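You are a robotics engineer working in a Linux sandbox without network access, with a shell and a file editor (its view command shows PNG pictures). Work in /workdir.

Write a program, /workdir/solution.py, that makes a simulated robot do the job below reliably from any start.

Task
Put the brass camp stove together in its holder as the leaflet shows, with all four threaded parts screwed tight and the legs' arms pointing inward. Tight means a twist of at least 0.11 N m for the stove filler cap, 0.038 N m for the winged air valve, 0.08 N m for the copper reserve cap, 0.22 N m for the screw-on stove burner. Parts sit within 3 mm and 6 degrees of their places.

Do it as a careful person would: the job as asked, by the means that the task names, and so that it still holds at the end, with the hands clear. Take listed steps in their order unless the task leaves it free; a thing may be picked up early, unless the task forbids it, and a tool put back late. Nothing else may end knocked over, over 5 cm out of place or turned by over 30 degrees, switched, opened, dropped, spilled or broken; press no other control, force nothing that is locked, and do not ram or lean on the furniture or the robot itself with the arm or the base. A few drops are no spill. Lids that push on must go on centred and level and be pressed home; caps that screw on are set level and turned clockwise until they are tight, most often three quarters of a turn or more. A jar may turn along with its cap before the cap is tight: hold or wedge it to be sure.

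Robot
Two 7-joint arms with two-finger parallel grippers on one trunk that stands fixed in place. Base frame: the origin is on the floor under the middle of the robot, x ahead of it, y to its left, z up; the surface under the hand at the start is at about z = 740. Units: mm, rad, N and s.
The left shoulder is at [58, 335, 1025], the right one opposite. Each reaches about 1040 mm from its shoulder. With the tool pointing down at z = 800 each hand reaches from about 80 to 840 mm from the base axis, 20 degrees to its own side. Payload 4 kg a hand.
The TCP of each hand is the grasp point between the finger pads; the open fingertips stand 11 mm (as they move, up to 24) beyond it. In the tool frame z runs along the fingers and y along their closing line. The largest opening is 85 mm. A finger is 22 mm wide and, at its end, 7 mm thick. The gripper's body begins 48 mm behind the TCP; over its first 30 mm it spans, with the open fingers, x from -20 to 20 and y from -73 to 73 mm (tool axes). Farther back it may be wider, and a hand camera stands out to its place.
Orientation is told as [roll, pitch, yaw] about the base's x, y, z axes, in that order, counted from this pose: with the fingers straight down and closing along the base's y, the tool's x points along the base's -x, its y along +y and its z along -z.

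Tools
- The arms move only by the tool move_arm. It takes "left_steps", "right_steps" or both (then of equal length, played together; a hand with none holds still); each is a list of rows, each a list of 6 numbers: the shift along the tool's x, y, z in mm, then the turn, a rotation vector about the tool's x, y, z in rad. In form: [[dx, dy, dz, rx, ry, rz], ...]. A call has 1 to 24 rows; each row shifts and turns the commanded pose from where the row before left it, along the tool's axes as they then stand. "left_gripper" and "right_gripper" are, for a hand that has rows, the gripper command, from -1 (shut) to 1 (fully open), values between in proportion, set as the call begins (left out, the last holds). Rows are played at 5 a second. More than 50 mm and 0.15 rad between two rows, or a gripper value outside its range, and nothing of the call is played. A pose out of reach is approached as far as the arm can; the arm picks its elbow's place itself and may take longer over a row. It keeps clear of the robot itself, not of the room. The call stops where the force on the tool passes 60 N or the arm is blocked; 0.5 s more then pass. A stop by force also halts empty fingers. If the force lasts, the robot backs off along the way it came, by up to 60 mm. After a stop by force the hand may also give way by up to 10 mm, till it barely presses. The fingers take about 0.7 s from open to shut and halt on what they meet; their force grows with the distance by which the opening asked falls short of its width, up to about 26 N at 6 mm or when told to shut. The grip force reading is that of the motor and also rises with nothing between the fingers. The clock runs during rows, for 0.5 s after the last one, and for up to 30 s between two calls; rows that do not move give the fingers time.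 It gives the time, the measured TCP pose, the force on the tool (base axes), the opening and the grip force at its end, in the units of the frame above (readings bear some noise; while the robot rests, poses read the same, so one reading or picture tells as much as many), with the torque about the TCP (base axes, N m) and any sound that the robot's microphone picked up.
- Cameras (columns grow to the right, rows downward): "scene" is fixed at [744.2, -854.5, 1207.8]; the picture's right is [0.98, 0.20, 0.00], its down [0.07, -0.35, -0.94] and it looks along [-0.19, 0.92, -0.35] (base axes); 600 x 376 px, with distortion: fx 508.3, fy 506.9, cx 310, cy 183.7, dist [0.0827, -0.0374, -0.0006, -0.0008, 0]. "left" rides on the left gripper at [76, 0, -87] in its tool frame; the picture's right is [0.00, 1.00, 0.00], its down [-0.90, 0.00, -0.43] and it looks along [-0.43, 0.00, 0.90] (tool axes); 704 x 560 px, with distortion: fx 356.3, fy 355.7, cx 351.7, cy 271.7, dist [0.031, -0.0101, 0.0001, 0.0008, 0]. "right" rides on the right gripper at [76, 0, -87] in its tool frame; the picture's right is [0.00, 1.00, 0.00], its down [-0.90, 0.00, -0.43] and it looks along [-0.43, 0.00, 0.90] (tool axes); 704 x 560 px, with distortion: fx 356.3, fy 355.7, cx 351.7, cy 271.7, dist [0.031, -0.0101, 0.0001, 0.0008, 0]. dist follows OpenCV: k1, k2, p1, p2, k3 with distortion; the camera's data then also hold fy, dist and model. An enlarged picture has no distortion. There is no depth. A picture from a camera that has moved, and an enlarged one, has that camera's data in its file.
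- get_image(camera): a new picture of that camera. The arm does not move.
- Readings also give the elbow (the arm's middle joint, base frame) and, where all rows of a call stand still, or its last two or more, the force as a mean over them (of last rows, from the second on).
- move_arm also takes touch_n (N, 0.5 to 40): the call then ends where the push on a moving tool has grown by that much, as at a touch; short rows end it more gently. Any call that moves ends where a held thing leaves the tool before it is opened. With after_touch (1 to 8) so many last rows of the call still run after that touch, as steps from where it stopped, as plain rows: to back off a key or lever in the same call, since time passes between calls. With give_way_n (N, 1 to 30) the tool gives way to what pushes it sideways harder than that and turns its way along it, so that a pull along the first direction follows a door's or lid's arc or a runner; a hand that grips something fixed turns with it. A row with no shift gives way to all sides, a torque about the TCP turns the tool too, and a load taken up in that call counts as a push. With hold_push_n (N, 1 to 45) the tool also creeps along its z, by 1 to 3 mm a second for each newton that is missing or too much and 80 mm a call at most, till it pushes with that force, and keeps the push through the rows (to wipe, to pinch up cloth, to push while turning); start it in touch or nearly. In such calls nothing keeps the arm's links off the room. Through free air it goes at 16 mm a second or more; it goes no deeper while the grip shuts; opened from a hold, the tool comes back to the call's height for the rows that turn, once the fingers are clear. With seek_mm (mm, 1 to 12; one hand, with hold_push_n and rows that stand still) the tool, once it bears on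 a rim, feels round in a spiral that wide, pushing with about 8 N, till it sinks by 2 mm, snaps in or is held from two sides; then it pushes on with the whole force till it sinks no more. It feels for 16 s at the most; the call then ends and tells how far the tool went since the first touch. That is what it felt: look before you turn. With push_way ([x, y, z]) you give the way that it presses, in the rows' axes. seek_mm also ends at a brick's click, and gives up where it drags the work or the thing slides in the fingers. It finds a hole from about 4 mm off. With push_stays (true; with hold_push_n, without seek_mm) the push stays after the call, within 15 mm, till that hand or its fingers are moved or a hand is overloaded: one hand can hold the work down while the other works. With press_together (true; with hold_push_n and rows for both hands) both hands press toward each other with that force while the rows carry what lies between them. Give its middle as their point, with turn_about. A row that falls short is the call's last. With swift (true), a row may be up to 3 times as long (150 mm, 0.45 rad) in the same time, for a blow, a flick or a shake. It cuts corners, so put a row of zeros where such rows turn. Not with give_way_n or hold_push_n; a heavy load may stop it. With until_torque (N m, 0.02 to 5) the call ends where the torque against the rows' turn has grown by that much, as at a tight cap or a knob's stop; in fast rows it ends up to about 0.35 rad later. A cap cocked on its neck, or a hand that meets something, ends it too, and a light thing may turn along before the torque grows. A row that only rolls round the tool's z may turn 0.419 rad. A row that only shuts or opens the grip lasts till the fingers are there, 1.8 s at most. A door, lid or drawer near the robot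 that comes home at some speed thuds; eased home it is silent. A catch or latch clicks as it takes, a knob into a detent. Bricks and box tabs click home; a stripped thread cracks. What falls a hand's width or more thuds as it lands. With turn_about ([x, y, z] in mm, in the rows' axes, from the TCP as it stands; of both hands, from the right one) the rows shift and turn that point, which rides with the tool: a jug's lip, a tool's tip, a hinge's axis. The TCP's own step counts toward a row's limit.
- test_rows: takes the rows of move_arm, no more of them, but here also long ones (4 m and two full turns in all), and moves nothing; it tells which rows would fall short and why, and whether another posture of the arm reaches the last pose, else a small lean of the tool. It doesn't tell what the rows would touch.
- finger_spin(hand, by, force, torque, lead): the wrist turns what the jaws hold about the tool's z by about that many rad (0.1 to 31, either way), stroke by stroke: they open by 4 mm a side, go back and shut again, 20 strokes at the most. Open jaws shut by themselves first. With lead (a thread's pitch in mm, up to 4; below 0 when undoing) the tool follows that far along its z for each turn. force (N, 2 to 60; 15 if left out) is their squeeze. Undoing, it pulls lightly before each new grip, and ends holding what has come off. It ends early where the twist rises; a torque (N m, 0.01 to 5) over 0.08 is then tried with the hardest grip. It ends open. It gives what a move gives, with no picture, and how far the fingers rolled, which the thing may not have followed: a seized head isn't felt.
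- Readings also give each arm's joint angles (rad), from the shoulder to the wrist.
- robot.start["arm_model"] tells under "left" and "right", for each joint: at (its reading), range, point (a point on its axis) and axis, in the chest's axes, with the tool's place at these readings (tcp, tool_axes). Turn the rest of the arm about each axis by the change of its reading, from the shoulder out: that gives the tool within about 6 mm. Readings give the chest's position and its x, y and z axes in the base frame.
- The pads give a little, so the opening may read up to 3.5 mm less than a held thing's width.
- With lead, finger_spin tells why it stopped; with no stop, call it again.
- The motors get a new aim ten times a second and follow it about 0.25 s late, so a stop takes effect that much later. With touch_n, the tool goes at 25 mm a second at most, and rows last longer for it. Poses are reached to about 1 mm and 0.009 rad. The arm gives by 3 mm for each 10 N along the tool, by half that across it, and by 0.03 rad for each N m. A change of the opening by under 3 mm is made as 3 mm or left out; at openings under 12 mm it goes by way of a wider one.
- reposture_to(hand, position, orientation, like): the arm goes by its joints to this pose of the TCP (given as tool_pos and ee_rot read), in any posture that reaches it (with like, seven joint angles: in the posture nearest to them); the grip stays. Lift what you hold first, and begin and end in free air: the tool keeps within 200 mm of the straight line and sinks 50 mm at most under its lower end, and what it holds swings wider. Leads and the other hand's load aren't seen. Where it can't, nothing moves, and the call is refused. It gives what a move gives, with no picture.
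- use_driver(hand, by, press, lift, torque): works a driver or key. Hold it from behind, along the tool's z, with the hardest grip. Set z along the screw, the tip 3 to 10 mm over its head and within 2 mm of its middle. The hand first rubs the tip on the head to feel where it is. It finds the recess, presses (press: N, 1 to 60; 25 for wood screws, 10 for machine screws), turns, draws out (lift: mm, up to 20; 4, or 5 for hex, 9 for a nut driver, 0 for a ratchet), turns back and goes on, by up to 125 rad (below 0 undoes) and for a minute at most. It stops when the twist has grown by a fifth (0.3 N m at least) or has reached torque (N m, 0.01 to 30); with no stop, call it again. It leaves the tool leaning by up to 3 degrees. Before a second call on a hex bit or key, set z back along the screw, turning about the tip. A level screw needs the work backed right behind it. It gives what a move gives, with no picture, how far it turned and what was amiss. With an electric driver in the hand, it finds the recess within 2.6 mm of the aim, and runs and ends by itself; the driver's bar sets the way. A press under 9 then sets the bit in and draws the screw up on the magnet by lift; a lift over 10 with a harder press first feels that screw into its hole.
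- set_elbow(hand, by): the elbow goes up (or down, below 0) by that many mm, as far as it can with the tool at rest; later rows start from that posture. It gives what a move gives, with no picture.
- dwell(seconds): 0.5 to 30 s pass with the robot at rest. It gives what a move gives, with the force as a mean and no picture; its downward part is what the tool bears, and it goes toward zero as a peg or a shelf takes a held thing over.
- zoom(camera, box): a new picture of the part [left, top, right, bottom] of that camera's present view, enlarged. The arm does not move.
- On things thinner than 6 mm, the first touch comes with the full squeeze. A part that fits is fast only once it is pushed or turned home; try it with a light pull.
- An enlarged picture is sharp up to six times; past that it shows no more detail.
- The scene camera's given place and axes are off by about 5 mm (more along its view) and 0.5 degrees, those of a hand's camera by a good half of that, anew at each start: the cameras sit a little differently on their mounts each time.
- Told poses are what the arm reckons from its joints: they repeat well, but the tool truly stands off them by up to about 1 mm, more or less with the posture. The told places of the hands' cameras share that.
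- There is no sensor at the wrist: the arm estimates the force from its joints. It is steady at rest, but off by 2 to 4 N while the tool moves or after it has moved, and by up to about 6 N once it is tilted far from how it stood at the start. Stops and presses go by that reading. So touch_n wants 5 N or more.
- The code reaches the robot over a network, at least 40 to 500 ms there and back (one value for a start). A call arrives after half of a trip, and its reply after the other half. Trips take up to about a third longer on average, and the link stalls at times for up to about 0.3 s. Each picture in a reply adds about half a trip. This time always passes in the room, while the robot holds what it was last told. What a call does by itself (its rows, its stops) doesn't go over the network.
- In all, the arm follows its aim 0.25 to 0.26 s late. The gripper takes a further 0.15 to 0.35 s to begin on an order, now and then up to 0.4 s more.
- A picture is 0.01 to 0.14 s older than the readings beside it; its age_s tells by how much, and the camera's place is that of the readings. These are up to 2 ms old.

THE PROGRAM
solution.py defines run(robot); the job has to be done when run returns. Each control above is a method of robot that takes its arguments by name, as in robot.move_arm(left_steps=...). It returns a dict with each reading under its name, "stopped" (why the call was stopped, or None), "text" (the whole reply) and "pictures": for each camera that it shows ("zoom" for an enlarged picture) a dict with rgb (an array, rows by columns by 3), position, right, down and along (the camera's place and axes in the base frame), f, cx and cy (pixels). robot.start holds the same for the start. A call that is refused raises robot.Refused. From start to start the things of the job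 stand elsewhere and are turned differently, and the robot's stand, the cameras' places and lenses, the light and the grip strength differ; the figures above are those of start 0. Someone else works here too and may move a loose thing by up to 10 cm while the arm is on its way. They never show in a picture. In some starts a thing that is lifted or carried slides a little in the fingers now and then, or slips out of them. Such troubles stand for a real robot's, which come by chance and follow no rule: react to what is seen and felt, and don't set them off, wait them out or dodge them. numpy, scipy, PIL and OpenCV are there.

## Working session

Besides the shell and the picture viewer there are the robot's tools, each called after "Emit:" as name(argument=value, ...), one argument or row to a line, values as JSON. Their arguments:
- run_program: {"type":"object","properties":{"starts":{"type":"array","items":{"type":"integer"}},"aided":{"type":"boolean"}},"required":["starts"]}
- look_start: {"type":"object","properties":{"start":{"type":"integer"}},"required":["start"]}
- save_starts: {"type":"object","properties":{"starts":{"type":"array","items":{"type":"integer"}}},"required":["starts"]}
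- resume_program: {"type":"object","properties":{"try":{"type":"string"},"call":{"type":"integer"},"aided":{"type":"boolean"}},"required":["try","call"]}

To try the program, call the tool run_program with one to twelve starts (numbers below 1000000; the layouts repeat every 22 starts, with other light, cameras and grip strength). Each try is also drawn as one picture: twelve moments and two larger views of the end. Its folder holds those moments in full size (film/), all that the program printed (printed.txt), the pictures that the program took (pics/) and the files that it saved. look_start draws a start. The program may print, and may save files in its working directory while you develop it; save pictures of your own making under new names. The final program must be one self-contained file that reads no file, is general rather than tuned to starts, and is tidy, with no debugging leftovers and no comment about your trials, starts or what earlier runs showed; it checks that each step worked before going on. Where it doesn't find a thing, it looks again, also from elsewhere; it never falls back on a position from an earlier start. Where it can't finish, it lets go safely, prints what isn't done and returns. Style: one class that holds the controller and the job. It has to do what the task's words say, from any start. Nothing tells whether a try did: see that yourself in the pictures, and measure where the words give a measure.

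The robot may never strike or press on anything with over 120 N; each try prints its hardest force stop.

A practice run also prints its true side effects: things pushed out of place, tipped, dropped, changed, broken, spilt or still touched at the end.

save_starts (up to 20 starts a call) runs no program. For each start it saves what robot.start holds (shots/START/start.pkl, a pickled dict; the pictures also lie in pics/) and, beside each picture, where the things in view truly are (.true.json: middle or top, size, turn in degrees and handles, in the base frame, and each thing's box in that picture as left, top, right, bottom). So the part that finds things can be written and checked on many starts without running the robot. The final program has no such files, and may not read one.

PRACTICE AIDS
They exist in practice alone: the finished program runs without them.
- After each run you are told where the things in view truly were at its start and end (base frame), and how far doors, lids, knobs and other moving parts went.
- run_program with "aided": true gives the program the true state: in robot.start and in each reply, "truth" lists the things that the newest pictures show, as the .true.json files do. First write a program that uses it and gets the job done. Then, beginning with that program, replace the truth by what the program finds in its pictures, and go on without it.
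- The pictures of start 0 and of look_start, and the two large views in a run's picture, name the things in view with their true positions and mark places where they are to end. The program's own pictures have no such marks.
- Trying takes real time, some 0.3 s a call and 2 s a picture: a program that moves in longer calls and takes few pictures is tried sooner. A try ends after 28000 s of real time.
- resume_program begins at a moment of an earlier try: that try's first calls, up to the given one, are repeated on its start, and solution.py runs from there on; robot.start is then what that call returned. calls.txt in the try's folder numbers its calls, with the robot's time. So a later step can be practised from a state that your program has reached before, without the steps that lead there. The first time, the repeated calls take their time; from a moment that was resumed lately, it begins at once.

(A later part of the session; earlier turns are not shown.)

```bash
cd /workdir; cat src/50_job.py
```

```text
# ---------------------------------------------------------------- the job

class StoveJob:
    """Works with one arm at a time and keeps track of where everything is.

    A step that goes wrong raises RuntimeError; the part is then looked for and tried again.
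    """

    def __init__(self, robot):
        self.robot, self.reply = robot, dict(robot.start)
        self.hand, self.still, self.held, self.taken_at, self.aim = "left", True, None, None, np.eye(4)
        self.lenses = {camera: make_view(robot.start["pictures"][camera]) for camera in CAMERAS}
        self.mounts = {camera: np.linalg.inv(self.carrier(camera)) @ self.lenses[camera].pose for camera in CAMERAS}
        self.offsets = {camera: np.zeros(3) for camera in CAMERAS}
        self.whites = {camera: np.zeros(3) for camera in CAMERAS}
        self.body, self.fixtures, self.marks = None, [], np.zeros((0, 3))
        self.parts = [Record(kind=kind, seat=kind.seats[ORDER[:i].count(kind)], pose=None, last=None, hole=None,
                             leads=[], failures=[], lain=[], done=False, tight=False) for i, kind in enumerate(ORDER)]

    # ------------------------------------------------------------ moving

    def call(self, control, **arguments):
        try:
            self.reply.update(getattr(self.robot, control)(**arguments))
        except self.robot.Refused as refusal:
            raise RuntimeError(f"{control} was refused: {refusal}") from refusal
        self.still = control in ("dwell", "zoom")
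        if self.held and self.opening() < self.held.width - 4.5:
            part, self.held = self.held, None
            part.pose, part.last = None, self.tool()[:3, 3]
            raise RuntimeError("it slipped in the fingers")
        return self.reply["stopped"]

    def carrier(self, camera):
        """The pose, as the robot tells it, of what a camera is fixed to: a hand's tool or the base."""
        if camera not in SIDES:
            return np.eye(4)
        axes = Rotation.from_euler("xyz", self.reply[camera + "_ee_rot"]).as_matrix()
        return frame(self.reply[camera + "_tool_pos"], axes) @ POINTING_DOWN

    def tool(self):
        return shifted(self.carrier(self.hand), self.offsets[self.hand])

    def opening(self):
        return float(np.clip(self.reply[self.hand + "_finger_gap"], 0, FULL_OPENING))

    def rows(self, rows, **options):
        return self.call("move_arm", **{self.hand + "_steps": np.array(rows, float).tolist()}, **options)

    def play(self, poses, step=48, **options):
        """Moves from where the tool is through the poses and tells why it stopped, if it did."""
        rows = []
        for start, goal in zip([self.tool(), *poses], poses):
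            count = int(max(gap_between(start, goal) / step, turn_size(start, goal) / .146)) + 1
            way = between(start, goal, count)
            rows += [[*(np.linalg.inv(a) @ b)[:3, 3], *turn_between(a, b)] for a, b in zip(way, way[1:])]
        for first in range(0, len(rows), 24):
            if self.rows(rows[first:first + 24], **options):
                break
        return self.reply["stopped"]

    def settle(self, goal):
        """Takes out what is left between the tool and a pose that it has nearly reached."""
        for _ in range(3):
            if gap_between(self.tool(), goal) < .3 and turn_size(self.tool(), goal) < .005:
                break
            self.play([goal], 5)

    def grip(self, opening):
        opening = min(opening, FULL_OPENING)
        if abs(opening - self.opening()) > 2:
            self.rows([np.zeros(6)], **{self.hand + "_gripper": 2 * opening / FULL_OPENING - 1})

    def obstacles(self, *but):
        solids = [*self.fixtures, *(placed(BODY.solids, self.body) if self.body is not None else [])]
        for part in self.parts:
            if part.pose is not None and not any(part is other for other in (self.held, *but)):
                solids += placed(part.kind.shape.solids, part.pose)
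        return solids

    def balls(self):
        balls = hand_balls(self.opening())
        return np.vstack([balls, load_balls(self.held.kind, self.held.in_hand)]) if self.held else balls

    def room(self, tool):
        """How far the hand, as open as it is, would be from everything known at this pose."""
        return clearance(self.hand, tool[None], hand_balls(self.opening()), self.obstacles())[0]

    def travel(self, goal):
        """Goes to a pose in free air along a way that is clear of everything known."""
        self.aim, load = goal, self.held.kind.size if self.held else 0
        for attempt in range(3):
            joints = self.reply[self.hand + "_joint angles"]
            if attempt > bool(self.held) or (min(joints[1], joints[5]) < 0 and not self.held):
                self.unwind()
            way = route(self.hand, self.tool(), goal, self.balls(), self.obstacles(), load)
            if way is None:
                raise RuntimeError("there is no clear way")
            self.play(way)
            if gap_between(self.tool(), goal) < 6 and turn_size(self.tool(), goal) < .04:
                return
        raise RuntimeError("the arm did not get there")

    def unwind(self):
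        """Brings an arm that is wound up back into the posture that the routes are planned for."""
        high = raised(self.hand, self.tool(), max(1080 - self.tool()[2, 3], 0))
        self.play(route(self.hand, self.tool(), high, self.balls(), self.obstacles(), 0) or [high])
        goal = parking(self.hand)
        self.call("reposture_to", hand=self.hand, position=goal[:3, 3].tolist(),
                  orientation=Rotation.from_matrix((goal @ POINTING_DOWN)[:3, :3]).as_euler("xyz").tolist(),
                  like=posture(self.hand, goal[None]).joints[0].tolist())

    def use(self, hand):
        """Parks the other arm and makes this one the working arm."""
        self.hand = next(other for other in SIDES if other != hand)
        if gap_between(self.tool(), parking(self.hand)) > 30:
            self.travel(parking(self.hand))
        self.hand = hand

    # ------------------------------------------------------------ looking

    def snap(self, camera, box):
        if not self.still:
            self.call("dwell", seconds=.5)
        self.call("zoom", camera=camera, box=[int(round(v)) for v in box])
        view = make_view(self.reply["pictures"]["zoom"], placed(hand_solids(self.opening()), self.tool()))
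        view.camera, view.carrier = camera, self.carrier(camera)
        return self.corrected(view)

    def corrected(self, view):
        """The picture with what has been learnt about its camera applied."""
        view.pose = shifted(view.carrier, self.offsets[view.camera]) @ self.mounts[view.camera]
        view.white = self.whites[view.camera]
        return view

    def look(self, point, radius, camera=None):
        """An enlarged picture of what lies within radius of the point, by the working hand or another camera."""
        camera = camera or self.hand
        lens = self.lenses[camera]
        p = apply(np.linalg.inv(self.carrier(camera) @ self.mounts[camera]), point - self.offsets[camera])
        half = lens.size * np.clip(radius * lens.f[0] / max(p[2], 50) / lens.size[1], 1 / 12, 1 / 2)
        corner = np.clip(p[:2] / max(p[2], 50) * lens.f + lens.centre - half, 0, lens.size - 2 * half)
        return self.snap(camera, [*corner, *(corner + 2 * half)])

    def look_at_held(self):
        kind = self.held.kind
        return self.look(apply(self.tool() @ self.held.in_hand, kind.shape.middle), kind.size + 18)

    def side_view(self, pose, kind):
        """The scene camera's picture of the stove and of a part on or over it."""
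        half = max(apply(pose, kind.shape.points)[:, 2].max() - self.body[2, 3], 100) / 2
        return self.look(self.body[:3, 3] + Z * (half + 10), half + 25, "scene")

    def look_round(self, points, radius, backs, count, but=(), lowest=0, **wishes):
        """Yields pictures of the points from several sides; the hand stays above any part that is not yet found."""
        if any(part.pose is None for part in self.parts):
            lowest = max(lowest, TABLE + 135)
        poses = standpoints(self.hand, points.mean(0), backs, self.balls(), self.obstacles(), lowest)
        for pose in pick_standpoints(self.hand, poses, self.tool(), points, self.obstacles(*but), count + 2, **wishes):
            if count:
                try:
                    self.travel(pose)
                except RuntimeError:
                    continue
                count -= 1
                yield self.look(points.mean(0), radius)

    def overview(self, hand):
        """Pictures of the whole table from well above all that stands on it."""
        self.use(hand)
        width, height = self.lenses[hand].size
        for x, pitch, share in ((540, -28, 1), (420, 12, .57), (560, 0, .57), (700, -18, .57)):
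            self.travel(attitude(0, pitch, (x, 10 + 160 * SIDES[hand], 1060)))
            for left in sorted({0, 1 - share}):
                yield self.snap(hand, [left * width, 0, (left + share) * width, share * height])

    def scan(self, middles):
        """Pictures of the table round each of these places, from two or three sides."""
        for middle in middles:
            self.use(self.handiest(middle))
            yield from self.look_round(middle + lattice((-80, 0, 80), (-80, 0, 80), [15]), 170, (190, 250, 310),
                                       2 if len(middles) > 1 else 3, lowest=925)

    def calibrate(self, hand, earlier):
        """Learns from the fingers and the body how a hand's camera sits; tells where that hand finds the body."""
        self.use(hand)
        points = apply(self.body, [(0, 0, 100), (30, 0, 80), (-30, 0, 80)])
        views = list(self.look_round(points, 105, (110, 170, 260), 4, lowest=925, twist=.8))
        body = self.body
        self.mounts[hand] = by_fingers = mount_by_fingers([self.lenses[hand], *earlier, *views], self.mounts[hand])
        for _ in range(2):
            body, self.mounts[hand] = calibrate([self.corrected(view) for view in views], body, by_fingers)
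        if fit(BODY, body, views, (1, 1, 1, .2, .2, 1), (.8, .5)).share < .3:
            raise LookupError("the stove's body was not found")
        return body

    def calibrate_scene(self):
        view = self.look(self.body[:3, 3] + Z * 45, 90, "scene")
        shifts = lattice(spread(30, 2), spread(30, 2)) @ view.pose[:3, :3].T
        seen = search(BODY_IN_HOLDER, [self.body], shifts, [view], 2)
        seen = fit(BODY, seen[0].pose, [view], (6, 6, 6, .4, .4, .4), (2, 1.5, 1, .7, .5, .4))
        self.mounts["scene"] = self.body @ np.linalg.inv(seen.pose) @ view.pose

    def survey_stove(self):
        """Finds the stove's body and the leaflet, calibrates the cameras and gives the pictures from above."""
        for view in self.lenses.values():
            view.white = greyest(view.levels[3].reshape(-1, 3))
        views = [view for hand in SIDES for view in self.overview(hand)]
        for view in views:
            view.white = self.lenses[view.camera].white
        every = [*self.lenses.values(), *views]
        self.body = find_large(BODY_IN_HOLDER, "brass", BODY_FOOT, every)[0].pose
        ring = np.array([apply(self.body @ turned(Z, at), (radius, 0, -9))
                         for radius in (130, 160, 190) for at in range(0, 360, 6)])
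        for camera, lens in self.lenses.items():
            own = [lens, *(view for view in views if view.camera == camera)]
            greys = [colours(view, ring, 2)[shows(view, ring, self.obstacles())] + view.white for view in own]
            self.whites[camera] = lens.white = greyest(np.vstack(greys))
        every = [*self.lenses.values(), *map(self.corrected, views)]
        leaflet = find_leaflet(every, self.obstacles())
        self.fixtures = [s for x, y in ((8, -8), (-8, -8)) for s in placed(LEAFLET.solids, leaflet @ frame((x, y, 0)))]
        self.fixtures += placed(HOLDER.solids, self.body)
        bodies = {hand: self.calibrate(hand, [view for view in views if view.camera == hand])
                  for hand in reversed(SIDES)}
        self.body = between(*bodies.values(), 2)[1]
        self.body[2, 3] = BODY_FOOT
        self.offsets.update({hand: (self.body - body)[:3, 3] for hand, body in bodies.items()})
        self.fixtures[-len(HOLDER.solids):] = placed(HOLDER.solids, self.body)
        self.marks = apply(self.body, HOLDER.points)
        self.calibrate_scene()
        return [self.corrected(view) for view in views if view.f[0] > 1.2 * self.lenses[view.camera].f[0]]

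    def survey_board(self, board, fittings, views):
        """Finds a wooden board and which way round it lies."""
        pose = find_large(board, "wood", TABLE, views, self.obstacles())[0].pose
        pose = max(pose, pose @ turned(Z, 180),
                   key=lambda each: fit(fittings, each, views, (2, 2, 0, 0, 0, 1), (1.5, 1, .6)).share)
        self.fixtures += placed(board.solids + fittings.solids, pose)
        self.marks = np.vstack([self.marks, apply(pose, board.points)])
        return pose

    def survey(self):
        """Finds the stove, what stands round it and all the loose parts."""
        views = self.survey_stove()
        rack = self.survey_board(RACK, RACK_FITTINGS, views)
        self.survey_board(BOARD, BOARD_FITTINGS, views)
        area = chart(views, self.body[:3, 3], 470, self.obstacles())
        self.fixtures += heaps(area)
        for part, block in zip([part for part in self.parts if part.kind is LEG], LEG_BLOCKS):
            part.pose = part.hole = rack @ block
        for kind in (RING, BURNER, CUP, WINDSHIELD, OUTER, INNER, VALVE, RESERVE, FILLER):
            part = self.parts[ORDER.index(kind)]
            spots = lures(kind, area, self.marks, self.obstacles())
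            part.leads = [each.pose for each in hunt(kind, spots, views, self.obstacles())]
            self.locate(part)

    def handiest(self, point):
        """The hand that gets over a point best; the working one is preferred as long as it reaches."""
        def ease(hand):
            room = posture(hand, attitude(0, 0, point + Z * 60)[None]).span_room[0]
            return min(room, .7) + .45 * (hand == self.hand and room > .08)
        return max(SIDES, key=ease)

    def inspect(self, part, pose):
        """Looks closely at where a part should be and gives the best fit of it there."""
        kind, middle = part.kind, apply(pose, part.kind.shape.middle)
        self.use(self.handiest(middle))
        points = middle + lattice((-.4, .4), (-.4, .4), [.2]) * kind.size
        views, others, found = [], self.obstacles(part), Record(pose=pose, score=0)
        for view in self.look_round(points, kind.size + 22, kind.size + np.array([85, 130, 175]), 3, [part],
                                    axis=Z if kind is LEG else pose[:3, 2]):
            views.append(view)
            if len(views) > 1:
                found = closest_fit(kind, pose, views, others)
< truncated lines 277-422 >
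...ve.goal.final:
            rolls = range(0, 360, 3) if self.held.kind.thread and move.goal.final else self.held.kind.rolls
            tools = [place @ turned(Z, roll) @ np.linalg.inv(self.held.in_hand) for roll in rolls]
            tool = min(tools, key=lambda each: turn_size(each, move.end))
        return tool

    def feel_in(self, tool, seek, depth):
        """If the held part has caught on the rim of what it should enter by this depth, feels round for the way in."""
        if self.tool()[2, 3] - tool[2, 3] > min(depth / 5, 2.2):
            self.rows(np.zeros((3, 6)), hold_push_n=8, seek_mm=seek, push_way=(-self.tool()[2, :3]).tolist())
            x, y, z = (self.tool() - tool)[:3, 3]
            tool = shifted(tool, np.array([x, y, 0]) / max(np.hypot(x, y), 1))
            self.play([shifted(tool, Z * (z + .5))], 2)
            self.play([shifted(tool, -Z * 3)], 2, touch_n=5)

    def set_down(self, tool, opening):
        """Lowers what the fingers hold until it rests, about at this tool pose, and lets go."""
        self.travel(shifted(tool, Z * 25))
        if not self.play([shifted(tool, Z * 5)], 10, touch_n=7):
            self.play([shifted(tool, -Z * 4)], .8, touch_n=5)
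        if self.held and self.held.kind is LEG and (tool @ self.held.in_hand)[2, 2] > .99:
            self.feel_in(tool, 4, 20)
        self.let_go(opening)

    def put_aside(self, move):
        """Sets the held part down on the table, for a better grasp; as planned if it has turned too far in the hand."""
        self.travel(shifted(move.end, Z * 28))
        self.refit_held([self.look_at_held()])
        tool = self.holding(move, move.place)
        fits = self.room(shifted(tool, Z * 3)) > -.7 and posture(self.hand, tool[None]).slack[0] > 0
        self.set_down(tool if fits else move.end, move.width + 2 * move.gap)

    def shove(self, part):
        """Pushes a part round which the fingers have no room a little way into the open."""
        self.use(self.handiest(part.pose[:3, 3]))
        tools = choose_shove(self.hand, part.kind, part.pose, self.marks, self.obstacles(part))
        if tools is None:
            raise RuntimeError("there is no way to take hold of it")
        self.grip(0)
        self.travel(tools[0] @ BACK)
        if not self.play([tools[0]], 4, touch_n=7):
            self.play([tools[1]], 2, touch_n=7)
            part.pose = shifted(part.pose, .8 * (self.tool() - tools[0])[:3, 3])
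        self.play([self.tool() @ BACK], 15)
        self.grip(20)

    def line_up(self):
        """Looks from above and from the side at how the part is held and where the body stands."""
        kind, pose = self.held.kind, self.tool() @ self.held.in_hand
        views = [self.look((2 * apply(pose, kind.shape.middle) + self.body[:3, 3] + Z * 66) / 3, 75),
                 self.side_view(pose, kind)]
        self.refit_held(views)
        self.refit_body(views)

    def hover(self, move, on_body):
        """Holds the part over its seat and lines it up; does so once more if it has slid in the fingers."""
        for _ in range(2):
            before = self.held.in_hand
            self.travel(shifted(self.holding(move, self.body @ on_body), Z * move.goal.rise))
            self.line_up()
            if gap_between(before, self.held.in_hand) < 4:
                break

    def caught(self):
        """Tells whether the held part is in its socket or on its thread, where a pull would lift the stove."""
        if not self.held.kind.thread and self.held.kind is not LEG:
            return False
        self.line_up()
        return (self.tool() @ self.held.in_hand - self.body)[2, 3] < self.held.kind.mouth - 2.5

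    def put_on(self, move):
        """Sets the held part on its seat, with another try if it stays on the rim."""
        on_body = np.linalg.inv(self.body) @ move.place
        depth = self.held.kind.mouth - on_body[2, 3]
        for seek in (3, 4, 6):
            self.hover(move, on_body)
            tool = self.holding(move, self.body @ on_body)
            if self.room(tool) < -.7:
                raise RuntimeError("the hand has no room the way it holds it")
            above = shifted(tool, Z * (depth + 3))
            if not self.play([above], 10, touch_n=7):
                self.settle(above)
                self.play([shifted(tool, -Z * 3)], 2 if move.goal.rise < 52 else 4, touch_n=5)
            self.feel_in(tool, seek, depth)
            if self.tool()[2, 3] - tool[2, 3] < 3 or self.caught():
                return self.let_go(move.width + 2 * move.gap)
            self.play([shifted(self.tool(), Z * (above[2, 3] + 5 - self.tool()[2, 3]))], 4)
        raise RuntimeError("it does not go onto its seat")

    def straighten(self, part):
        """Pinches the arm of a leg that stands in its socket, which turns it inward, and presses the leg home."""
        above = max(self.misfit(part)[1], 0)
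        pinch = self.body @ part.seat @ frame((19, 0, 115 + above))
        self.use(self.handiest(pinch[:3, 3]))
        leans, ways, _ = lattice((0, 10, 20, 30), (0, 180)).T
        tools = np.array([pinch @ turned(Y, lean) @ attitude(way, 0, Z * fingertip(5))
                          for lean, way in zip(leans, ways)])
        short = np.maximum(.05 - approach_slack(self.hand, tools, 0), 0)
        tool = tools[np.argmin(effort(self.hand, tools, self.tool()) + leans / 2 + 999 * short)]
        self.grip(28)
        self.travel(tool @ BACK)
        self.play([tool], 5, touch_n=7)
        self.settle(tool)
        self.grip(0)
        self.play([shifted(tool, -Z * (above + 1))], 1.5, touch_n=5)
        self.let_go(24)

    def wrist_twist(self):
        return self.reply[self.hand + "_joint angles"][6] * SIDES[self.hand]

    def wrist_moment(self):
        return self.reply[self.hand + "_moment"][2]

    def twist(self, by, lead=0.0, pace=.25, **options):
        """Rolls the tool clockwise about its own axis; tells how far it got."""
        count, start = int(np.ceil(abs(by) / pace)), heading(self.tool()[:3, 0])
        self.rows([(0, 0, lead * by / count, 0, 0, by / count)] * count, **options)
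        rolled = np.radians(start - heading(self.tool()[:3, 0]))
        return (rolled + .5) % (2 * np.pi) - .5

    def regrip(self, centre, opening, turn, period):
        """Opens, winds the wrist back by turn and as many periods as it can, and shuts; gives the idle moment."""
        self.grip(opening)
        turn -= period * np.floor((self.wrist_twist() + turn + 2.4) / period)
        goal = attitude(heading(-self.tool()[:3, 0]) - np.degrees(turn), 0, centre)
        if abs(turn) > .2:
            self.twist(turn, pace=.4)
        self.play([goal], 5)
        idle = self.wrist_moment()
        self.grip(0)
        return idle

    def twist_borne(self, kind, steps, idle):
        """Turns on by small steps until the part resists well, opens, and gives the twist that this took off."""
        felt = [idle]
        for _ in range(steps):
            self.twist(.035 if kind is VALVE else .07, pace=.04)
            felt.append(self.wrist_moment())
            if felt[-1] > np.median(felt[:-1]) + kind.thread.tight + .28:
                break
        self.grip(self.opening() + 10)
        return felt[-1] - self.wrist_moment()

    def screw(self, part):
        """Turns a part that sits on its thread clockwise and tells whether it got tight.

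        The pads slip on a round cap well above the twist asked for. The valve is run down by the ends of
        its wing, where they slip too, and is then tightened by the wing's faces.
        """
        kind, width, winged = part.kind, part.kind.holds[0].width, part.kind is VALVE
        part.pose = plumb(part.pose)
        self.use(self.handiest(apply(part.pose, Z * kind.holds[0].band[1])))
        above, lead = max(self.misfit(part)[1], 0), kind.thread.pitch / (2 * np.pi)
        centre = twisting_centre(self.hand, kind, part.pose, above, self.obstacles(part))
        yaws = heading(part.pose[:3, 1]) + np.array([0, 180]) if winged else ANY_ROLL
        tools = np.array([attitude(yaw, 0, centre) for yaw in yaws])
        arm = posture(self.hand, tools)
        tool = tools[np.argmin(abs(arm.wrist_angles[:, 2] + 1.3) + effort(self.hand, tools, self.tool()) / 4)]
        centre, idle = self.reach_for(part, tool, width + 10)[:3, 3], self.wrist_moment()
        self.grip(0)
        if self.opening() < 2:
            raise RuntimeError("the fingers closed on nothing")
        self.rows([(0, 0, 1, 0, 0, 0)])
        rolled, blind, tight = 0, (min(above, kind.thread.run) + (-1 if winged else 1)) / lead, False
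        while not tight and rolled < above / lead + 16:
            here = centre - Z * min(rolled * lead + .7, above + .3)
            if self.wrist_twist() > 1.7 or self.opening() > width + 4:
                idle = self.regrip(here, width + 10, 0, np.pi if winged else .1)
            stroke = min(2.4 - self.wrist_twist(), 1.25 if winged else 4.8)
            if rolled < blind:
                rolled += max(self.twist(min(stroke, max(blind - rolled, .5)), lead), .3)
            else:
                rolled += max(self.twist(stroke, lead, until_torque=.24), .3)
            flipped = self.opening() < width - 4
            if flipped and not winged:
                break
            if winged and (self.reply["stopped"] or flipped):
                idle = self.regrip(here, width + 10, 0 if flipped else 1.15, np.pi)
                tight = self.twist_borne(kind, 42 if flipped else 20, idle) > kind.thread.tight + .15
                if not tight:
                    self.regrip(here, width + 10, np.pi / 2, np.pi)
            elif self.reply["stopped"]:
                tight = self.twist_borne(kind, 4, idle) > kind.thread.tight + .02
        part.pose = frame(part.pose[:3, 3] - Z * above) @ turned(Z, heading(self.tool()[:3, 0]))
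        self.let_go(width + 10)
        return tight

    def misfit(self, part):
        """How far a part is from its seat: sideways and upward (mm), tilted and turned (degrees)."""
        off = np.linalg.inv(self.body @ part.seat) @ part.pose
        period = 360 / len(part.kind.rolls) if part.kind in (LEG, RING) else 1e-6
        return (np.linalg.norm(apply(off, part.kind.shape.middle)[:2]), off[2, 3], angle(off[:3, 2], Z),
                abs((heading(off[:3, 0]) + period / 2) % period - period / 2))

    def seated(self, part, play):
        """Tells whether a part is down on its seat and, unless a thread centres it, within play of the middle."""
        aside, above, tilt, turn = self.misfit(part)
        if part.kind.thread:
            return aside < 4 and -3 < above < 1.7
        return aside < play and abs(above) < 2.5 and tilt < 5 and turn < 4.5

    def grips_something(self):
        """Gives fingers that were told to shut the time to do so and tells whether anything keeps them apart."""
        self.call("dwell", seconds=1.5)
        return self.opening() > 2

    def recover(self):
        """Sets down what a setback has left between the fingers and draws a shut hand clear."""
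        try:
            if self.taken_at is not None and self.grips_something():
                if self.held:
                    self.refit_held([self.look_at_held()])
                    self.taken_at = self.held.pose @ np.linalg.inv(self.held.in_hand)
                self.set_down(self.taken_at, self.opening() + 10)
        except RuntimeError:
            if self.grips_something():
                self.play([shifted(self.tool(), -Z * (self.tool()[2, 3] - TABLE))], 5, touch_n=5)
        if self.held or self.opening() < 2 or self.reply[self.hand + "_grasp_force"] > 8:
            self.let_go(self.opening() + 12)
        self.taken_at = None

    def advance(self, part):
        """Moves a loose part onto its seat, or one step toward that."""
        move = self.plan(part)
        if move is None:
            return self.shove(part)
        self.pick(part, move)
        part.lain.append(part.pose)
        (self.put_on if move.goal.final else self.put_aside)(move)

    def mount(self, part):
        """Brings one part onto its seat and tightens it, with a look at it after every move."""
        kind, screwed = part.kind, 0
        for attempt in range(18):
            try:
                self.recover()
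                self.locate(part)
                aside, above, tilt, _ = self.misfit(part)
                play = min(1.3 + .4 * attempt, 2.6) if kind in (WINDSHIELD, RING) else 2.6
                if self.seated(part, play) and (not kind.thread or part.tight or screwed > 2):
                    part.done = True
                    return
                if screwed > 4:
                    break
                set_level = kind.thread and aside < 2.8 and above < kind.thread.run + 2.5 and tilt < 6
                if set_level or screwed and aside < 8:
                    screwed += 1
                    part.tight = self.screw(part)
                elif kind is LEG and aside < 6 and above < 18 and tilt < 8:
                    self.straighten(part)
                else:
                    self.advance(part)
            except RuntimeError as setback:
                print(f"Setback with the {kind.name}: {setback}.")
                part.failures.append((self.hand, self.aim))
        raise LookupError(f"the {kind.name} could not be brought onto its seat")

    def review(self):
        """Looks over the finished stove and notes any outer part that has left its seat."""
        self.use(self.handiest(self.body[:3, 3]))
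        points = apply(self.body, lattice((-50, 50), (-50, 50), [175]))
        views = list(self.look_round(points, 125, (150, 210), 2)) + [self.side_view(self.parts[-1].pose, RING)]
        self.refit_body(views)
        for part in self.parts:
            if part.kind in (WINDSHIELD, LEG, RING):
                others = self.obstacles(part)
                found = fit(part.kind.shape, part.pose, views, (1, 1, .5, 1, 1, 1.5), (.8, .5, .4), others)
                part.pose = found.pose
                part.done = found.share > .3 and self.seated(part, 3)

    def withdraw(self):
        """Lets go of everything and parks both arms."""
        try:
            self.recover()
            for hand in SIDES:
                self.use(hand)
        except RuntimeError as setback:
            print(f"The arms could not be parked: {setback}.")

    def run(self):
        try:
            self.survey()
            for part in self.parts:
                self.mount(part)
            self.review()
        except (LookupError, RuntimeError) as trouble:
            print(f"Stopped: {trouble}.")
        self.withdraw()
        missing = [f"{'making sure of the twist on' if part.done else 'seating'} the {part.kind.name}"
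                   for part in self.parts if not part.done or part.kind.thread and not part.tight]
        print("Not done: " + ", ".join(missing) + "." if missing else "The stove is put together.")


def run(robot):
    StoveJob(robot).run()
```

```bash
cd /workdir; cat src/00_head.py src/20_things.py; cat dev/lib.py dev/sub.py
```

```text
"""Puts the brass camp stove together in the order of its leaflet."""

import itertools
from types import SimpleNamespace as Record

import cv2
import numpy as np
from scipy import optimize, sparse, spatial
from scipy.sparse import csgraph
from scipy.spatial.transform import Rotation

X, Y, Z = np.eye(3)


# ---------------------------------------------------------------- the stove kit

TABLE = 740.0
BODY_FOOT = TABLE + 9
SOCKETS = [turned(Z, at) @ frame((71, 0, 0)) for at in (90, 210, 330)]
FILLER_NECK, RESERVE_STUD = (0, -45), (-39, 22.5)
PUMP = turned(Z, 30) @ frame((0, 0, 45)) @ turned(Y, 90)
TANK_TOP = np.vstack([radius * circle(count) + Z * 66 for radius, count in ((19, 7), (38, 13), (55, 18))])
ANY_ROLL = range(0, 360, 15)

BODY = shape(
    [tube(64.1, 10, 66, soft=(2, 8)), hexagon(16.5, 66, 78.2, 30), tube(5.9, 78.2, 94, soft=(0, 1.2)),
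     tube(8.4, 66, 76.9, at=FILLER_NECK, soft=(0, 1.2)), tube(5.9, 66, 77.3, at=RESERVE_STUD, soft=(0, 1.2))]
    + [box(x, y, (0, 58.3), pose=socket) for socket in SOCKETS for x, y in (
        ((-6.5, 6.5), (3.85, 6.5)), ((-6.5, 6.5), (-6.5, -3.85)),
        ((3.85, 6.5), (-3.85, 3.85)), ((-6.5, -3.85), (-3.85, 3.85)))],
    plain=[tube(9, 62, 93, pose=PUMP)] + [box((-6, 15), (-15, 15), (0, 11), pose=socket) for socket in SOCKETS])
HOLDER = shape(
    [box(x, y, (-9, 10.5)) for x, y in (((-85.5, 96.6), (-78.7, -68.4)), ((-85.5, 96.6), (81.9, 92.2)),
                                        ((-85.5, -75.2), (-68.4, 81.9)), ((86.3, 96.6), (-68.4, 81.9)))],
    6, plain=[box((-76, 87), (-69, 82), (-9, 0))])
BODY_IN_HOLDER = Record(**{**vars(shape(BODY.solids[:17] + HOLDER.solids[:4], 4)), "core": BODY.core})
RACK = shape([box((-80, 80), (-165, 165), (0, 12))], 5)
RACK_FITTINGS = shape([box((x - 16, x + 16), (-131, -99), (12, 32)) for x in (-50, 0, 50)], 3,
                      plain=[box((x - 4, x + 4), (30, 150), (12, 22)) for x in (-30, 30)])
LEG_BLOCKS = [frame((x, -115, 12)) @ turned(Z, 90) for x in (-50, 0, 50)]
BOARD = shape([box((-75, 75), (-135, 135), (0, 12))], 4)
BOARD_FITTINGS = shape([tube(5.7, 12, 23, at=(-33, 85))], 1.5)
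LEAFLET_FACE = frame((0, -96, 0)) @ turned(X, -27)
LEAFLET = shape([box((-210, 210), (0, 1), (0, 299), pose=LEAFLET_FACE)], 12,
                plain=[prism([(-93, 0), (96, 0), (41, 262)], -208, 208, pose=frame(axes=np.c_[Y, Z, X]))])


def hold(width, band, at=(0, 0), rolls=(0,), cover=5):
    """A place for the pads: they close on a line along the part's axis, over the heights in band."""
    return Record(width=width, band=band, cover=cover, tilts=range(-180, 180, 5), cost=0, grips=None,
                  frames=[frame((*at, sum(band) / 2)) @ turned(Z, roll) for roll in rolls])


def end_hold(height):
    """The pads on the two ends of a round part that lies on its side."""
    return Record(width=height, band=(-3, 3), cover=4, tilts=[0], cost=0, grips=None,
                  frames=[frame((0, 0, height / 2)) @ turned(Z, 90) @ turned(X, side) for side in (90, -90)])


def slant_hold(width, band):
    """The pads on opposite rims of a round part, aslant: a last resort."""
    slant = heading((width, np.ptp(band)))
    return Record(width=np.hypot(width, np.ptp(band)) - .5, band=(-4, 4), cover=7, tilts=range(-180, 180, 10), cost=45,
                  grips=None, frames=[frame((0, 0, sum(band) / 2)) @ turned(X, side) for side in (slant, -slant)])


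def cap(radius, height, bore, bevel, extra=()):
    return shape([tube(radius, 0, height - .9, bore, soft=(.5, .8)), tube(radius - bevel, height - 3, height), *extra],
                 1.2)


def dish(radius, bore, hole, floor, height):
    """A shallow cup with a hole, in which the edge between floor and wall shows too."""
    thing = shape([tube(radius, 0, floor, hole, soft=(2.4, 0)), tube(radius, floor, height, bore)], 1.6)
    thing.edges = np.vstack([thing.edges, [(*(bore * out + floor * Z), *-out, *Z, 0) for out in circle(88)]])
    return thing


def kind(name, thing, colour, holds, seats, mouth, rests, rolls=ANY_ROLL, looks=(0,), drop=0.0, thread=None,
         topples=45, spare=None):
    """One sort of part.

    seats: where it ends, in the body's frame; mouth: the height at which it first meets its seat;
    rests: the (tilt, roll) in which it can lie on a flat top; rolls: turns about its axis that leave it
    the same for the job; looks: turns about its axis that look different; drop: how far it may slide
    home by itself; thread: its pitch, how far it runs down after it is set on and the twist that is tight;
    topples: the tilt at which it falls over when stood on the table, 0 if it cannot be stood there;
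    spare: holds that only serve to set it down elsewhere.
    """
    thing.middle = np.array([0, 0, thing.points[:, 2].max() / 2])
    if spare is None:
        spare = [end_hold(2 * thing.middle[2]), slant_hold(holds[0].width, holds[0].band)]
    return Record(name=name, shape=thing, colour=colour, holds=holds, seats=seats, mouth=mouth, rests=rests,
                  rolls=list(rolls), looks=looks, drop=drop, thread=thread, topples=topples, spare=spare,
                  size=np.linalg.norm(thing.points - thing.middle, axis=1).max())


def thread(pitch, run, tight):
    return Record(pitch=pitch, run=run, tight=tight)


CAP_RESTS = [(0, 0), (90, 0), (180, 0)]
FILLER = kind("filler cap", cap(12.6, 14, 8.8, .95, [tube(2.95, 14, 21.8, soft=(0, .8))]), "brass",
              [hold(25.4, (1, 13))], [frame((*FILLER_NECK, 68))], 77, [(0, 0), (90, 0), (141, 0)],
              thread=thread(1.2, 3.6, .11))
RESERVE = kind("reserve cap", cap(11.3, 18, 6.8, .95), "copper",
               [hold(22.6, (1, 16.5))], [frame((*RESERVE_STUD, 66.2))], 77.3, CAP_RESTS,
               thread=thread(1.0, 3.4, .08))
VALVE = kind("air valve", shape([tube(6.4, 0, 9.8, 3), box((-12.3, 12.3), (-2.1, 2.1), (8.8, 20.5), 1.7)], .9), "brass",
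             [hold(24.6, (11, 20), rolls=(90,), cover=4)], [frame((*FILLER_NECK, 82.2))], 89.8,
             [(114, 90), (0, 0), (180, 0)],
             rolls=(0, 180), looks=(0, 45, 90, 135), thread=thread(1.0, 3.2, .038), topples=30,
             spare=[hold(12.8, (0, 8.5), rolls=(90,), cover=4), end_hold(20.5)])
CUP = kind("spirit cup", dish(24, 22.5, 6.7, 3.3, 12.4), "brass", [hold(48, (2.5, 12))], [frame((0, 0, 78.2))], 94,
           CAP_RESTS, drop=6, topples=78)
BURNER = kind("burner", shape([hexagon(17.7, 0, 14.2), tube(18.9, 30.6, 35, soft=(1, 0)), tube(18.9, 35, 46, 16.3),
                               tube(6, 35, 54, soft=(0, 1.6))], 1.5, plain=[tube(7, 14.2, 30.6)]), "brass",
              [hold(37.8, (31.5, 46), cover=7)], [frame((0, 0, 81))], 94, [(71, 0), (0, 0), (149, 0)],
              looks=(0, 30), thread=thread(1.2, 7.5, .22), topples=10,
              spare=[hold(19.5, (0, 14), cover=6), slant_hold(37.8, (31, 46))])
INNER = kind("inner flame cap", cap(10.2, 17.8, 6.6, .85), "steel",
             [hold(20, (0, 16.5), cover=4)], [frame((0, 0, 120.8))], 136, CAP_RESTS, drop=6)
OUTER = kind("outer flame cap", cap(14.75, 23.6, 11.4, .75), "black",
             [hold(30, (0, 22.5))], [frame((0, 0, 120.8))], 139, CAP_RESTS, drop=4)
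WINDSHIELD = kind("windshield", shape([tube(29, 0, 70, 27.5)], 2.5), "steel",
                  [hold(58, (30, 70), cover=10)], [frame((0, 0, 66.2))], 145, [(0, 0), (15, 0), (90, 0)],
                  topples=25, spare=[end_hold(70)])
LEG = kind("leg", shape([box((-3.45, 3.45), (-3.45, 3.45), (0, 30), .5), tube(3.25, 30, 133, soft=(0, 1)),
                         tube(1.6, 133, 137), box((0, 31.7), (-2.5, 2.5), (119, 125.1), .5)], .9, most=10), "steel",
           [hold(6.5, (100, 134), rolls=(0, 180), cover=15), hold(6.5, (70, 105), rolls=(90, 270), cover=18)],
           [socket @ frame((0, 0, 34.3)) @ turned(Z, 180) for socket in SOCKETS], 58.3,
           [(0, 0), (90, 90), (90, -90), (90, -180), (76, 0)], rolls=(0,), looks=range(0, 360, 30), topples=0,
           spare=[hold(6.5, (low, low + 40), rolls=(roll, roll + 180), cover=18)
                  for low in (32, 55, 80) for roll in (0, 90)])
RING = kind("pot ring", shape([tube(63.3, 0, 4, 37)] + [box((38.5, 62.1), (-2.5, 2.5), (4, 12.7), .5, turned(Z, at))
                                                        for at in range(0, 360, 60)], 3), "black",
            [hold(28, (0, 4), at=(0, 49.3), rolls=(0, 180), cover=2.2)], [frame((0, 0, 159.4))], 171.5, [(0, 0)],
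            rolls=range(0, 360, 60), looks=(0, 15, 30, 45), topples=0, spare=[])
ORDER = [FILLER, RESERVE, VALVE, CUP, BURNER, INNER, OUTER, WINDSHIELD, LEG, LEG, LEG, RING]
import glob,pickle,json,sys,time
for _f in sorted(glob.glob('/workdir/src/[0-8]*.py')): exec(compile(open(_f).read(),_f,'exec'))
np.set_printoptions(precision=2,suppress=True,linewidth=170)
def load(f): return pickle.load(open(f,'rb'))
def rgb_of(view): return (255*np.clip((np.exp(view.levels[0])-20)/255,0,1)**.7).astype(np.uint8)
def draw(view,P,col=(0,255,255),im=None):
    if im is None: im=rgb_of(view).copy()
    for u,v in project(view,P):
        if abs(u)<3000 and abs(v)<3000: cv2.circle(im,(int(u*16),int(v*16)),12,col,-1,cv2.LINE_AA,4)
    return im
def save(f,im): cv2.imwrite(f,im[...,::-1])
def tile(ims,cols,w):
    h=int(w*.8); ims=[cv2.resize(i,(w,h),interpolation=cv2.INTER_AREA) for i in ims]; ims+=[0*ims[0]]*(-len(ims)%cols)
    return np.vstack([np.hstack(ims[i:i+cols]) for i in range(0,len(ims),cols)])
def truths(s):
    T=[]
    for c in ['scene','left','right']:
        for t in json.load(open(f'/workdir/shots/{s}/pics/000_{c}.true.json'))['things']:
            if not any(t['name']==u['name'] and t['centre']==u['centre'] for u in T): T.append(t)
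    return T
NAMES = {'stove filler cap': FILLER, 'copper reserve cap': RESERVE, 'winged air valve': VALVE, 'spirit cup': CUP,
         'screw-on stove burner': BURNER, 'inner flame cap': INNER, 'black outer flame cap': OUTER,
         'stove windshield': WINDSHIELD, 'stove leg': LEG, 'iron pot ring': RING}
RUNS={s:f'/workdir/runs/011_start{s}' for s in (1,5,7,11,13,14,15,16)}; RUNS[0]='/workdir/runs/010_start0'
def picture(f):
    j=json.load(open(f[:-4]+'.json')); j={k:(np.array(v) if isinstance(v,list) else v) for k,v in j.items()}
    j['rgb']=cv2.imread(f)[...,::-1].copy(); return j
def run_views(d,keep=lambda l:True,mounted=False):
    L=load(d+'/log.pkl'); F=sorted(glob.glob(d+'/pics/*_zoom.png'),key=lambda f:int(f.split('/')[-1].split('_')[0]))[-len(L):]; out=[]
    for i,(l,f) in enumerate(zip(L,F)):
        l['index']=i
        if keep(l):
            v=make_view(picture(f),placed(hand_solids(l['opening']),l['tool'])); v.camera=v.hand=l.get('camera',l['hand'])
            v.told=v.pose; v.carrier=shifted(l['tool'],-l['offset']) if v.camera!='scene' else np.eye(4)
            if mounted: v.pose=shifted(v.told if abs(l['mount'][:3,3]).max()<60 else v.carrier,l['offset'])@l['mount']; v.white=l['white']
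            v.tag=l['tag']; v.tool=l['tool']; v.log=l; out.append(v)
    return out
def start_views(d):
    return [make_view(picture(f'{d}/pics/000_{c}.png')) for c in ('scene','left','right')]
CAL=load('/workdir/dev/cal.pkl')
def calibrated(s,keep):
    V=run_views(RUNS[s],keep)
    for v in V: v.pose=v.told@CAL[s][1][v.hand]
    return V
def true_fixtures(s):
    out=placed(BODY.solids+HOLDER.solids,CAL[s][0])
    for t in load(RUNS[s]+'/truth.pkl'):
        P=frame((*t['centre'][:2],TABLE))@turned(Z,t['yaw']); k={'stove leaflet':LEAFLET,'stove frame board':RACK,'stove burner board':BOARD}.get(t['name'])
        if k: out+=placed(k.solids+(BOARD_FITTINGS.solids if k is BOARD else RACK_FITTINGS.solids if k is RACK else []),P)
    return out
def whiten(V,body):
    ring=apply(body,[(r*np.cos(a),r*np.sin(a),-9) for r in (130,160,190) for a in np.arange(0,6.28,.1)])
    for h in set(v.hand for v in V):
        W=[v for v in V if v.hand==h]
        for v in W: v.white=np.zeros(3)
        w=greyest(np.vstack([colours(v,ring,2)[shows(v,ring,placed(BODY.solids[:1],body))] for v in W]))
        for v in W: v.white=w
def job_at(run,call=None,tool=None):
    """A job object in the state that a run had at a call."""
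    SS=load(f'/workdir/runs/{run}/states.pkl'); call=max(c for c in SS if call is None or c<=call); S=SS[call]
    job=StoveJob.__new__(StoveJob); job.held=None; job.call_no=call
    job.parts=[Record(kind=kind,lain=[],seat=kind.seats[ORDER[:i].count(kind)]) for i,kind in enumerate(ORDER)]
    for k,v in S.items():
        if k not in ('parts','held','fixtures'): setattr(job,k,v)
    job.fixtures=[Record(**s) for s in S['fixtures']]
    for p,d in zip(job.parts,S['parts']): vars(p).update({k:v for k,v in d.items() if k!='seat'})
    L=[l for l in load(f'/workdir/runs/{run}/log.pkl') if l['call']<=call and l['hand']==job.hand]
    job._tool=L[-1]['tool']; job._open=L[-1]['opening']; job.tool=lambda:job._tool; job.opening=lambda:job._open
    return job
def clean_views(run,twin,calls,opening):
    """Views of a run without logging, corrected with the calibration of a logged run of the same start."""
    d='/workdir/runs/'+run; job=job_at(twin); L=load(f'/workdir/runs/{twin}/log.pkl'); told={}
    for l in L: told.setdefault(l['camera'],l['mount'])
    zc=[int(l.split()[0]) for l in open(d+'/calls.txt') if l.split()[-1]=='zoom']
    F=sorted(glob.glob(d+'/pics/*_zoom.png'),key=lambda f:int(f.split('/')[-1].split('_')[0])); out={}; tool=None
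    lens={h:make_view(picture(f'{d}/pics/000_{h}.png')) for h in SIDES}
    for c,f in zip(zc,F):
        if c in calls:
            p=picture(f); v=make_view(p); cam='scene' if p['position'][1]<-700 else calls[c]; v.camera=cam
            if cam!='scene':
                full=[x for x in L if x['camera']==cam and x['tag']=='over'][0]; G=run_views(f'/workdir/runs/{twin}',lambda l:l['call']==[x for x in L if x['camera']==cam][1]['call'])[0]
                tool=shifted(v.pose@np.linalg.inv(told[cam]),job.offsets[cam]); v.pose=tool@job.mounts[cam]
            else: v.pose=job.mounts['scene']
            v.tool=tool; v.white=job.whites[cam]; v.screen=placed(hand_solids(opening),tool); out[c]=v
    return job,out
def sub(f,a,b):
    f='/workdir/'+f; s=open(f).read(); assert s.count(a)==1,(f,a,s.count(a)); open(f,'w').write(s.replace(a,b))
```

```bash
cd /workdir; sed -n 275,425p src/50_job.py
```

```text
            if len(views) > 1:
                found = closest_fit(kind, pose, views, others)
                if found.score > .48 and found.sure:
                    break
        if found.score > .3 and gap_between(found.pose, self.body @ part.seat) < 25:
            views.append(self.side_view(found.pose, kind))
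            refined = fit(kind.shape, found.pose, views, (1, 1, 2, 2, 2, 2), (1, .6, .4, .3), others)
            part.pose = found.pose = refined.pose
            self.refit_body(views)
        return found

    def guesses(self, part):
        """Yields poses in which a part may be: where it was, then what new pictures near and far suggest."""
        if part.pose is not None:
            part.last = part.pose[:3, 3]
            yield part.pose
        elif part.last is not None and np.linalg.norm((part.last - self.body[:3, 3])[:2]) < 110:
            yield self.body @ part.seat
        while part.leads:
            yield part.leads.pop(0)
        regions, on_tank = [(apply(self.body, lattice((-200, 20, 240), (-150, 90))), 470)], []
        if part.last is not None:
            regions.insert(0, (part.last[None], 200))
            on_tank = [(spot, .35) for spot in apply(self.body, TANK_TOP) if np.hypot(*(spot - part.last)[:2]) < 110]
        for middles, reach in regions:
            middles = ground([], middles)
            views, others = list(self.scan(middles)), self.obstacles(part)
            spots = lures(part.kind, chart(views, middles.mean(0), reach, others), self.marks, others)
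            yield from (each.pose for each in hunt(part.kind, spots + on_tank, views, others))

    def locate(self, part):
        """Finds out exactly how a part lies."""
        fits = []
        for pose in self.guesses(part):
            part.pose = pose
            fits.append(self.inspect(part, pose))
            if max(each.score for each in fits) > (.48 if part.leads else .38):
                break
        best = max(fits, key=lambda each: each.score, default=None)
        if best is None or best.score < .3:
            part.pose = None
            raise LookupError(f"the {part.kind.name} was not found")
        part.pose, part.leads = best.pose, []

    def refit_body(self, views):
        """Follows the body, which can shift a little in its holder, with all that is mounted on it."""
        others = [s for part in self.parts if part.pose is not None for s in placed(
            part.kind.shape.solids, self.tool() @ part.in_hand if part is self.held else part.pose)]
        near, far = (fit(BODY, self.body, views, (2, 2, 0, 0, 0, 2), steps, others)
                     for steps in ((.5, .4, .3), (1.5, 1, .6, .4, .3)))
        found = far if far.share > near.share + .04 else near
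        if found.share > .2 and found.count > 40:
            body = found.pose if gap_between(found.pose, self.body) > 1.8 else between(self.body, found.pose, 2)[1]
            for part in self.parts:
                if part.done:
                    part.pose = body @ np.linalg.inv(self.body) @ part.pose
            self.body = body
        return found

    def refit_held(self, views):
        """Measures how the held part sits between the fingers."""
        part, tool = self.held, self.tool()
        found = held_fit(part.kind, tool, part.in_hand, views, self.obstacles())
        if found.share > .25:
            part.in_hand = np.linalg.inv(tool) @ found.pose
        return found

    # ------------------------------------------------------------ handling

    def arms(self, part):
        """What the planning has to know of each arm: where it starts, what speaks against it and where it failed."""
        arms = []
        for hand in SIDES:
            failures = [pose for other, pose in part.failures if other == hand]
            start = self.tool() if hand == self.hand else attitude(0, 0, part.pose[:3, 3] + Z * 100)
            extra = 8 * (hand != self.hand) + 4 * len(failures)
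            arms.append(Record(hand=hand, start=start, failures=failures, extra=extra))
        return arms

    def plan(self, part):
        """The next move of a part: onto a free seat of its kind, else to where it can be taken better, else None."""
        kind, arms, solids = part.kind, self.arms(part), self.obstacles(part)
        pose = grounded(kind, part.pose, self.fixtures)
        most = 400 if kind is LEG else 80 if pose[2, 2] > .8 else 34
        for other in (each for each in self.parts if each.kind is kind and not each.done):
            seat = seat_goal(kind, self.body @ other.seat)
            move = plan_move(arms, kind, pose, [(seat, most)], solids)
            if move:
                part.seat, other.seat = other.seat, part.seat
                return move
        spots = free_spots(kind, self.body, self.marks, solids)
        goals = [aside_goal(arms, kind, spots, solids, [*part.lain, pose])] if len(spots) else []
        goals.append(rack_goal(part.hole) if kind is LEG else seat)
        return plan_move(arms, kind, pose, [(goal, 400) for goal in goals], solids)

    def reach_for(self, part, tool, opening):
        """Brings the open fingers round a part, after a last look at it, and gives the corrected tool pose."""
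        kind = part.kind
        self.grip(min(opening, self.opening()) if self.room(tool @ BACK) > 4 else opening)
        self.travel(tool @ BACK)
        self.grip(opening)
        view = self.look(apply(part.pose, kind.shape.middle), kind.size + 14)
        turn_shows = len(kind.rolls) < 7 or part.pose[2, 2] < .9
        found = fit(kind.shape, part.pose, [view], (2, 2, .6, .3, .3, 2 * turn_shows), (1.2, .8, .5, .3, .25),
                    self.obstacles(part))
        if found.share < .25 or gap_between(found.pose, part.pose) > (9 if part.failures else 4):
            raise RuntimeError("it is no longer where it was")
        tool, part.pose = found.pose @ np.linalg.inv(part.pose) @ tool, found.pose
        self.play([tool @ frame((0, 0, -30))], 10)
        self.play([tool], 4, touch_n=7)
        if gap_between(self.tool(), tool) > 3:
            self.play([tool @ BACK], 15)
            raise RuntimeError("the fingers met something on the way to it")
        self.settle(tool)
        return tool

    def pick(self, part, move):
        """Takes hold of a part and lifts it; a leg is first stood upright, lest it jam in its hole."""
        self.use(move.hand)
        part.pose = grounded(part.kind, part.pose, self.fixtures)
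        tool = self.reach_for(part, move.tool, move.width + 2 * move.gap)
        tips = apply(tool, lattice((-11, 11), (-move.width / 2, move.width / 2), [fingertip(move.width)]))
        if move.width < 30 and (tips - ground(self.fixtures, tips))[:, 2].min() < 2:
            if self.play([shifted(tool, -Z * 5)], .7, touch_n=5):
                self.play([shifted(self.tool(), Z * 1.2)])
        self.grip(0)
        if not -4 < self.opening() - move.width < 2:
            self.let_go(move.width + 2 * move.gap)
            raise RuntimeError("the fingers did not close on it as they should")
        part.in_hand = squeezed(np.linalg.inv(move.end) @ move.place, np.linalg.inv(self.tool()) @ part.pose)
        part.width, self.held = move.width, part
        if part.kind is LEG and part.pose[2, 2] > .99:
            self.settle(plumb(part.pose, 10) @ np.linalg.inv(part.in_hand))
        self.taken_at, part.pose = self.tool(), self.tool() @ part.in_hand
        self.play([shifted(self.tool(), Z * 32)], 10)

    def let_go(self, opening):
        """Opens the fingers, too little to catch a hollow part from within, and draws them back."""
        if self.held:
            self.held.pose, self.held = self.tool() @ self.held.in_hand, None
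        self.grip(min(opening, self.opening() + 16))
        self.taken_at = None
        self.play([self.tool() @ BACK], 15)

    def holding(self, move, place):
        """The tool pose that brings the held part to a place, turned about its axis as the move had it."""
        tool = place @ np.linalg.inv(self.held.in_hand)
        if self.held.kind.thread or len(self.held.kind.rolls) > 2 or not move.goal.final:
            rolls = range(0, 360, 3) if self.held.kind.thread and move.goal.final else self.held.kind.rolls
            tools = [place @ turned(Z, roll) @ np.linalg.inv(self.held.in_hand) for roll in rolls]
            tool = min(tools, key=lambda each: turn_size(each, move.end))
```

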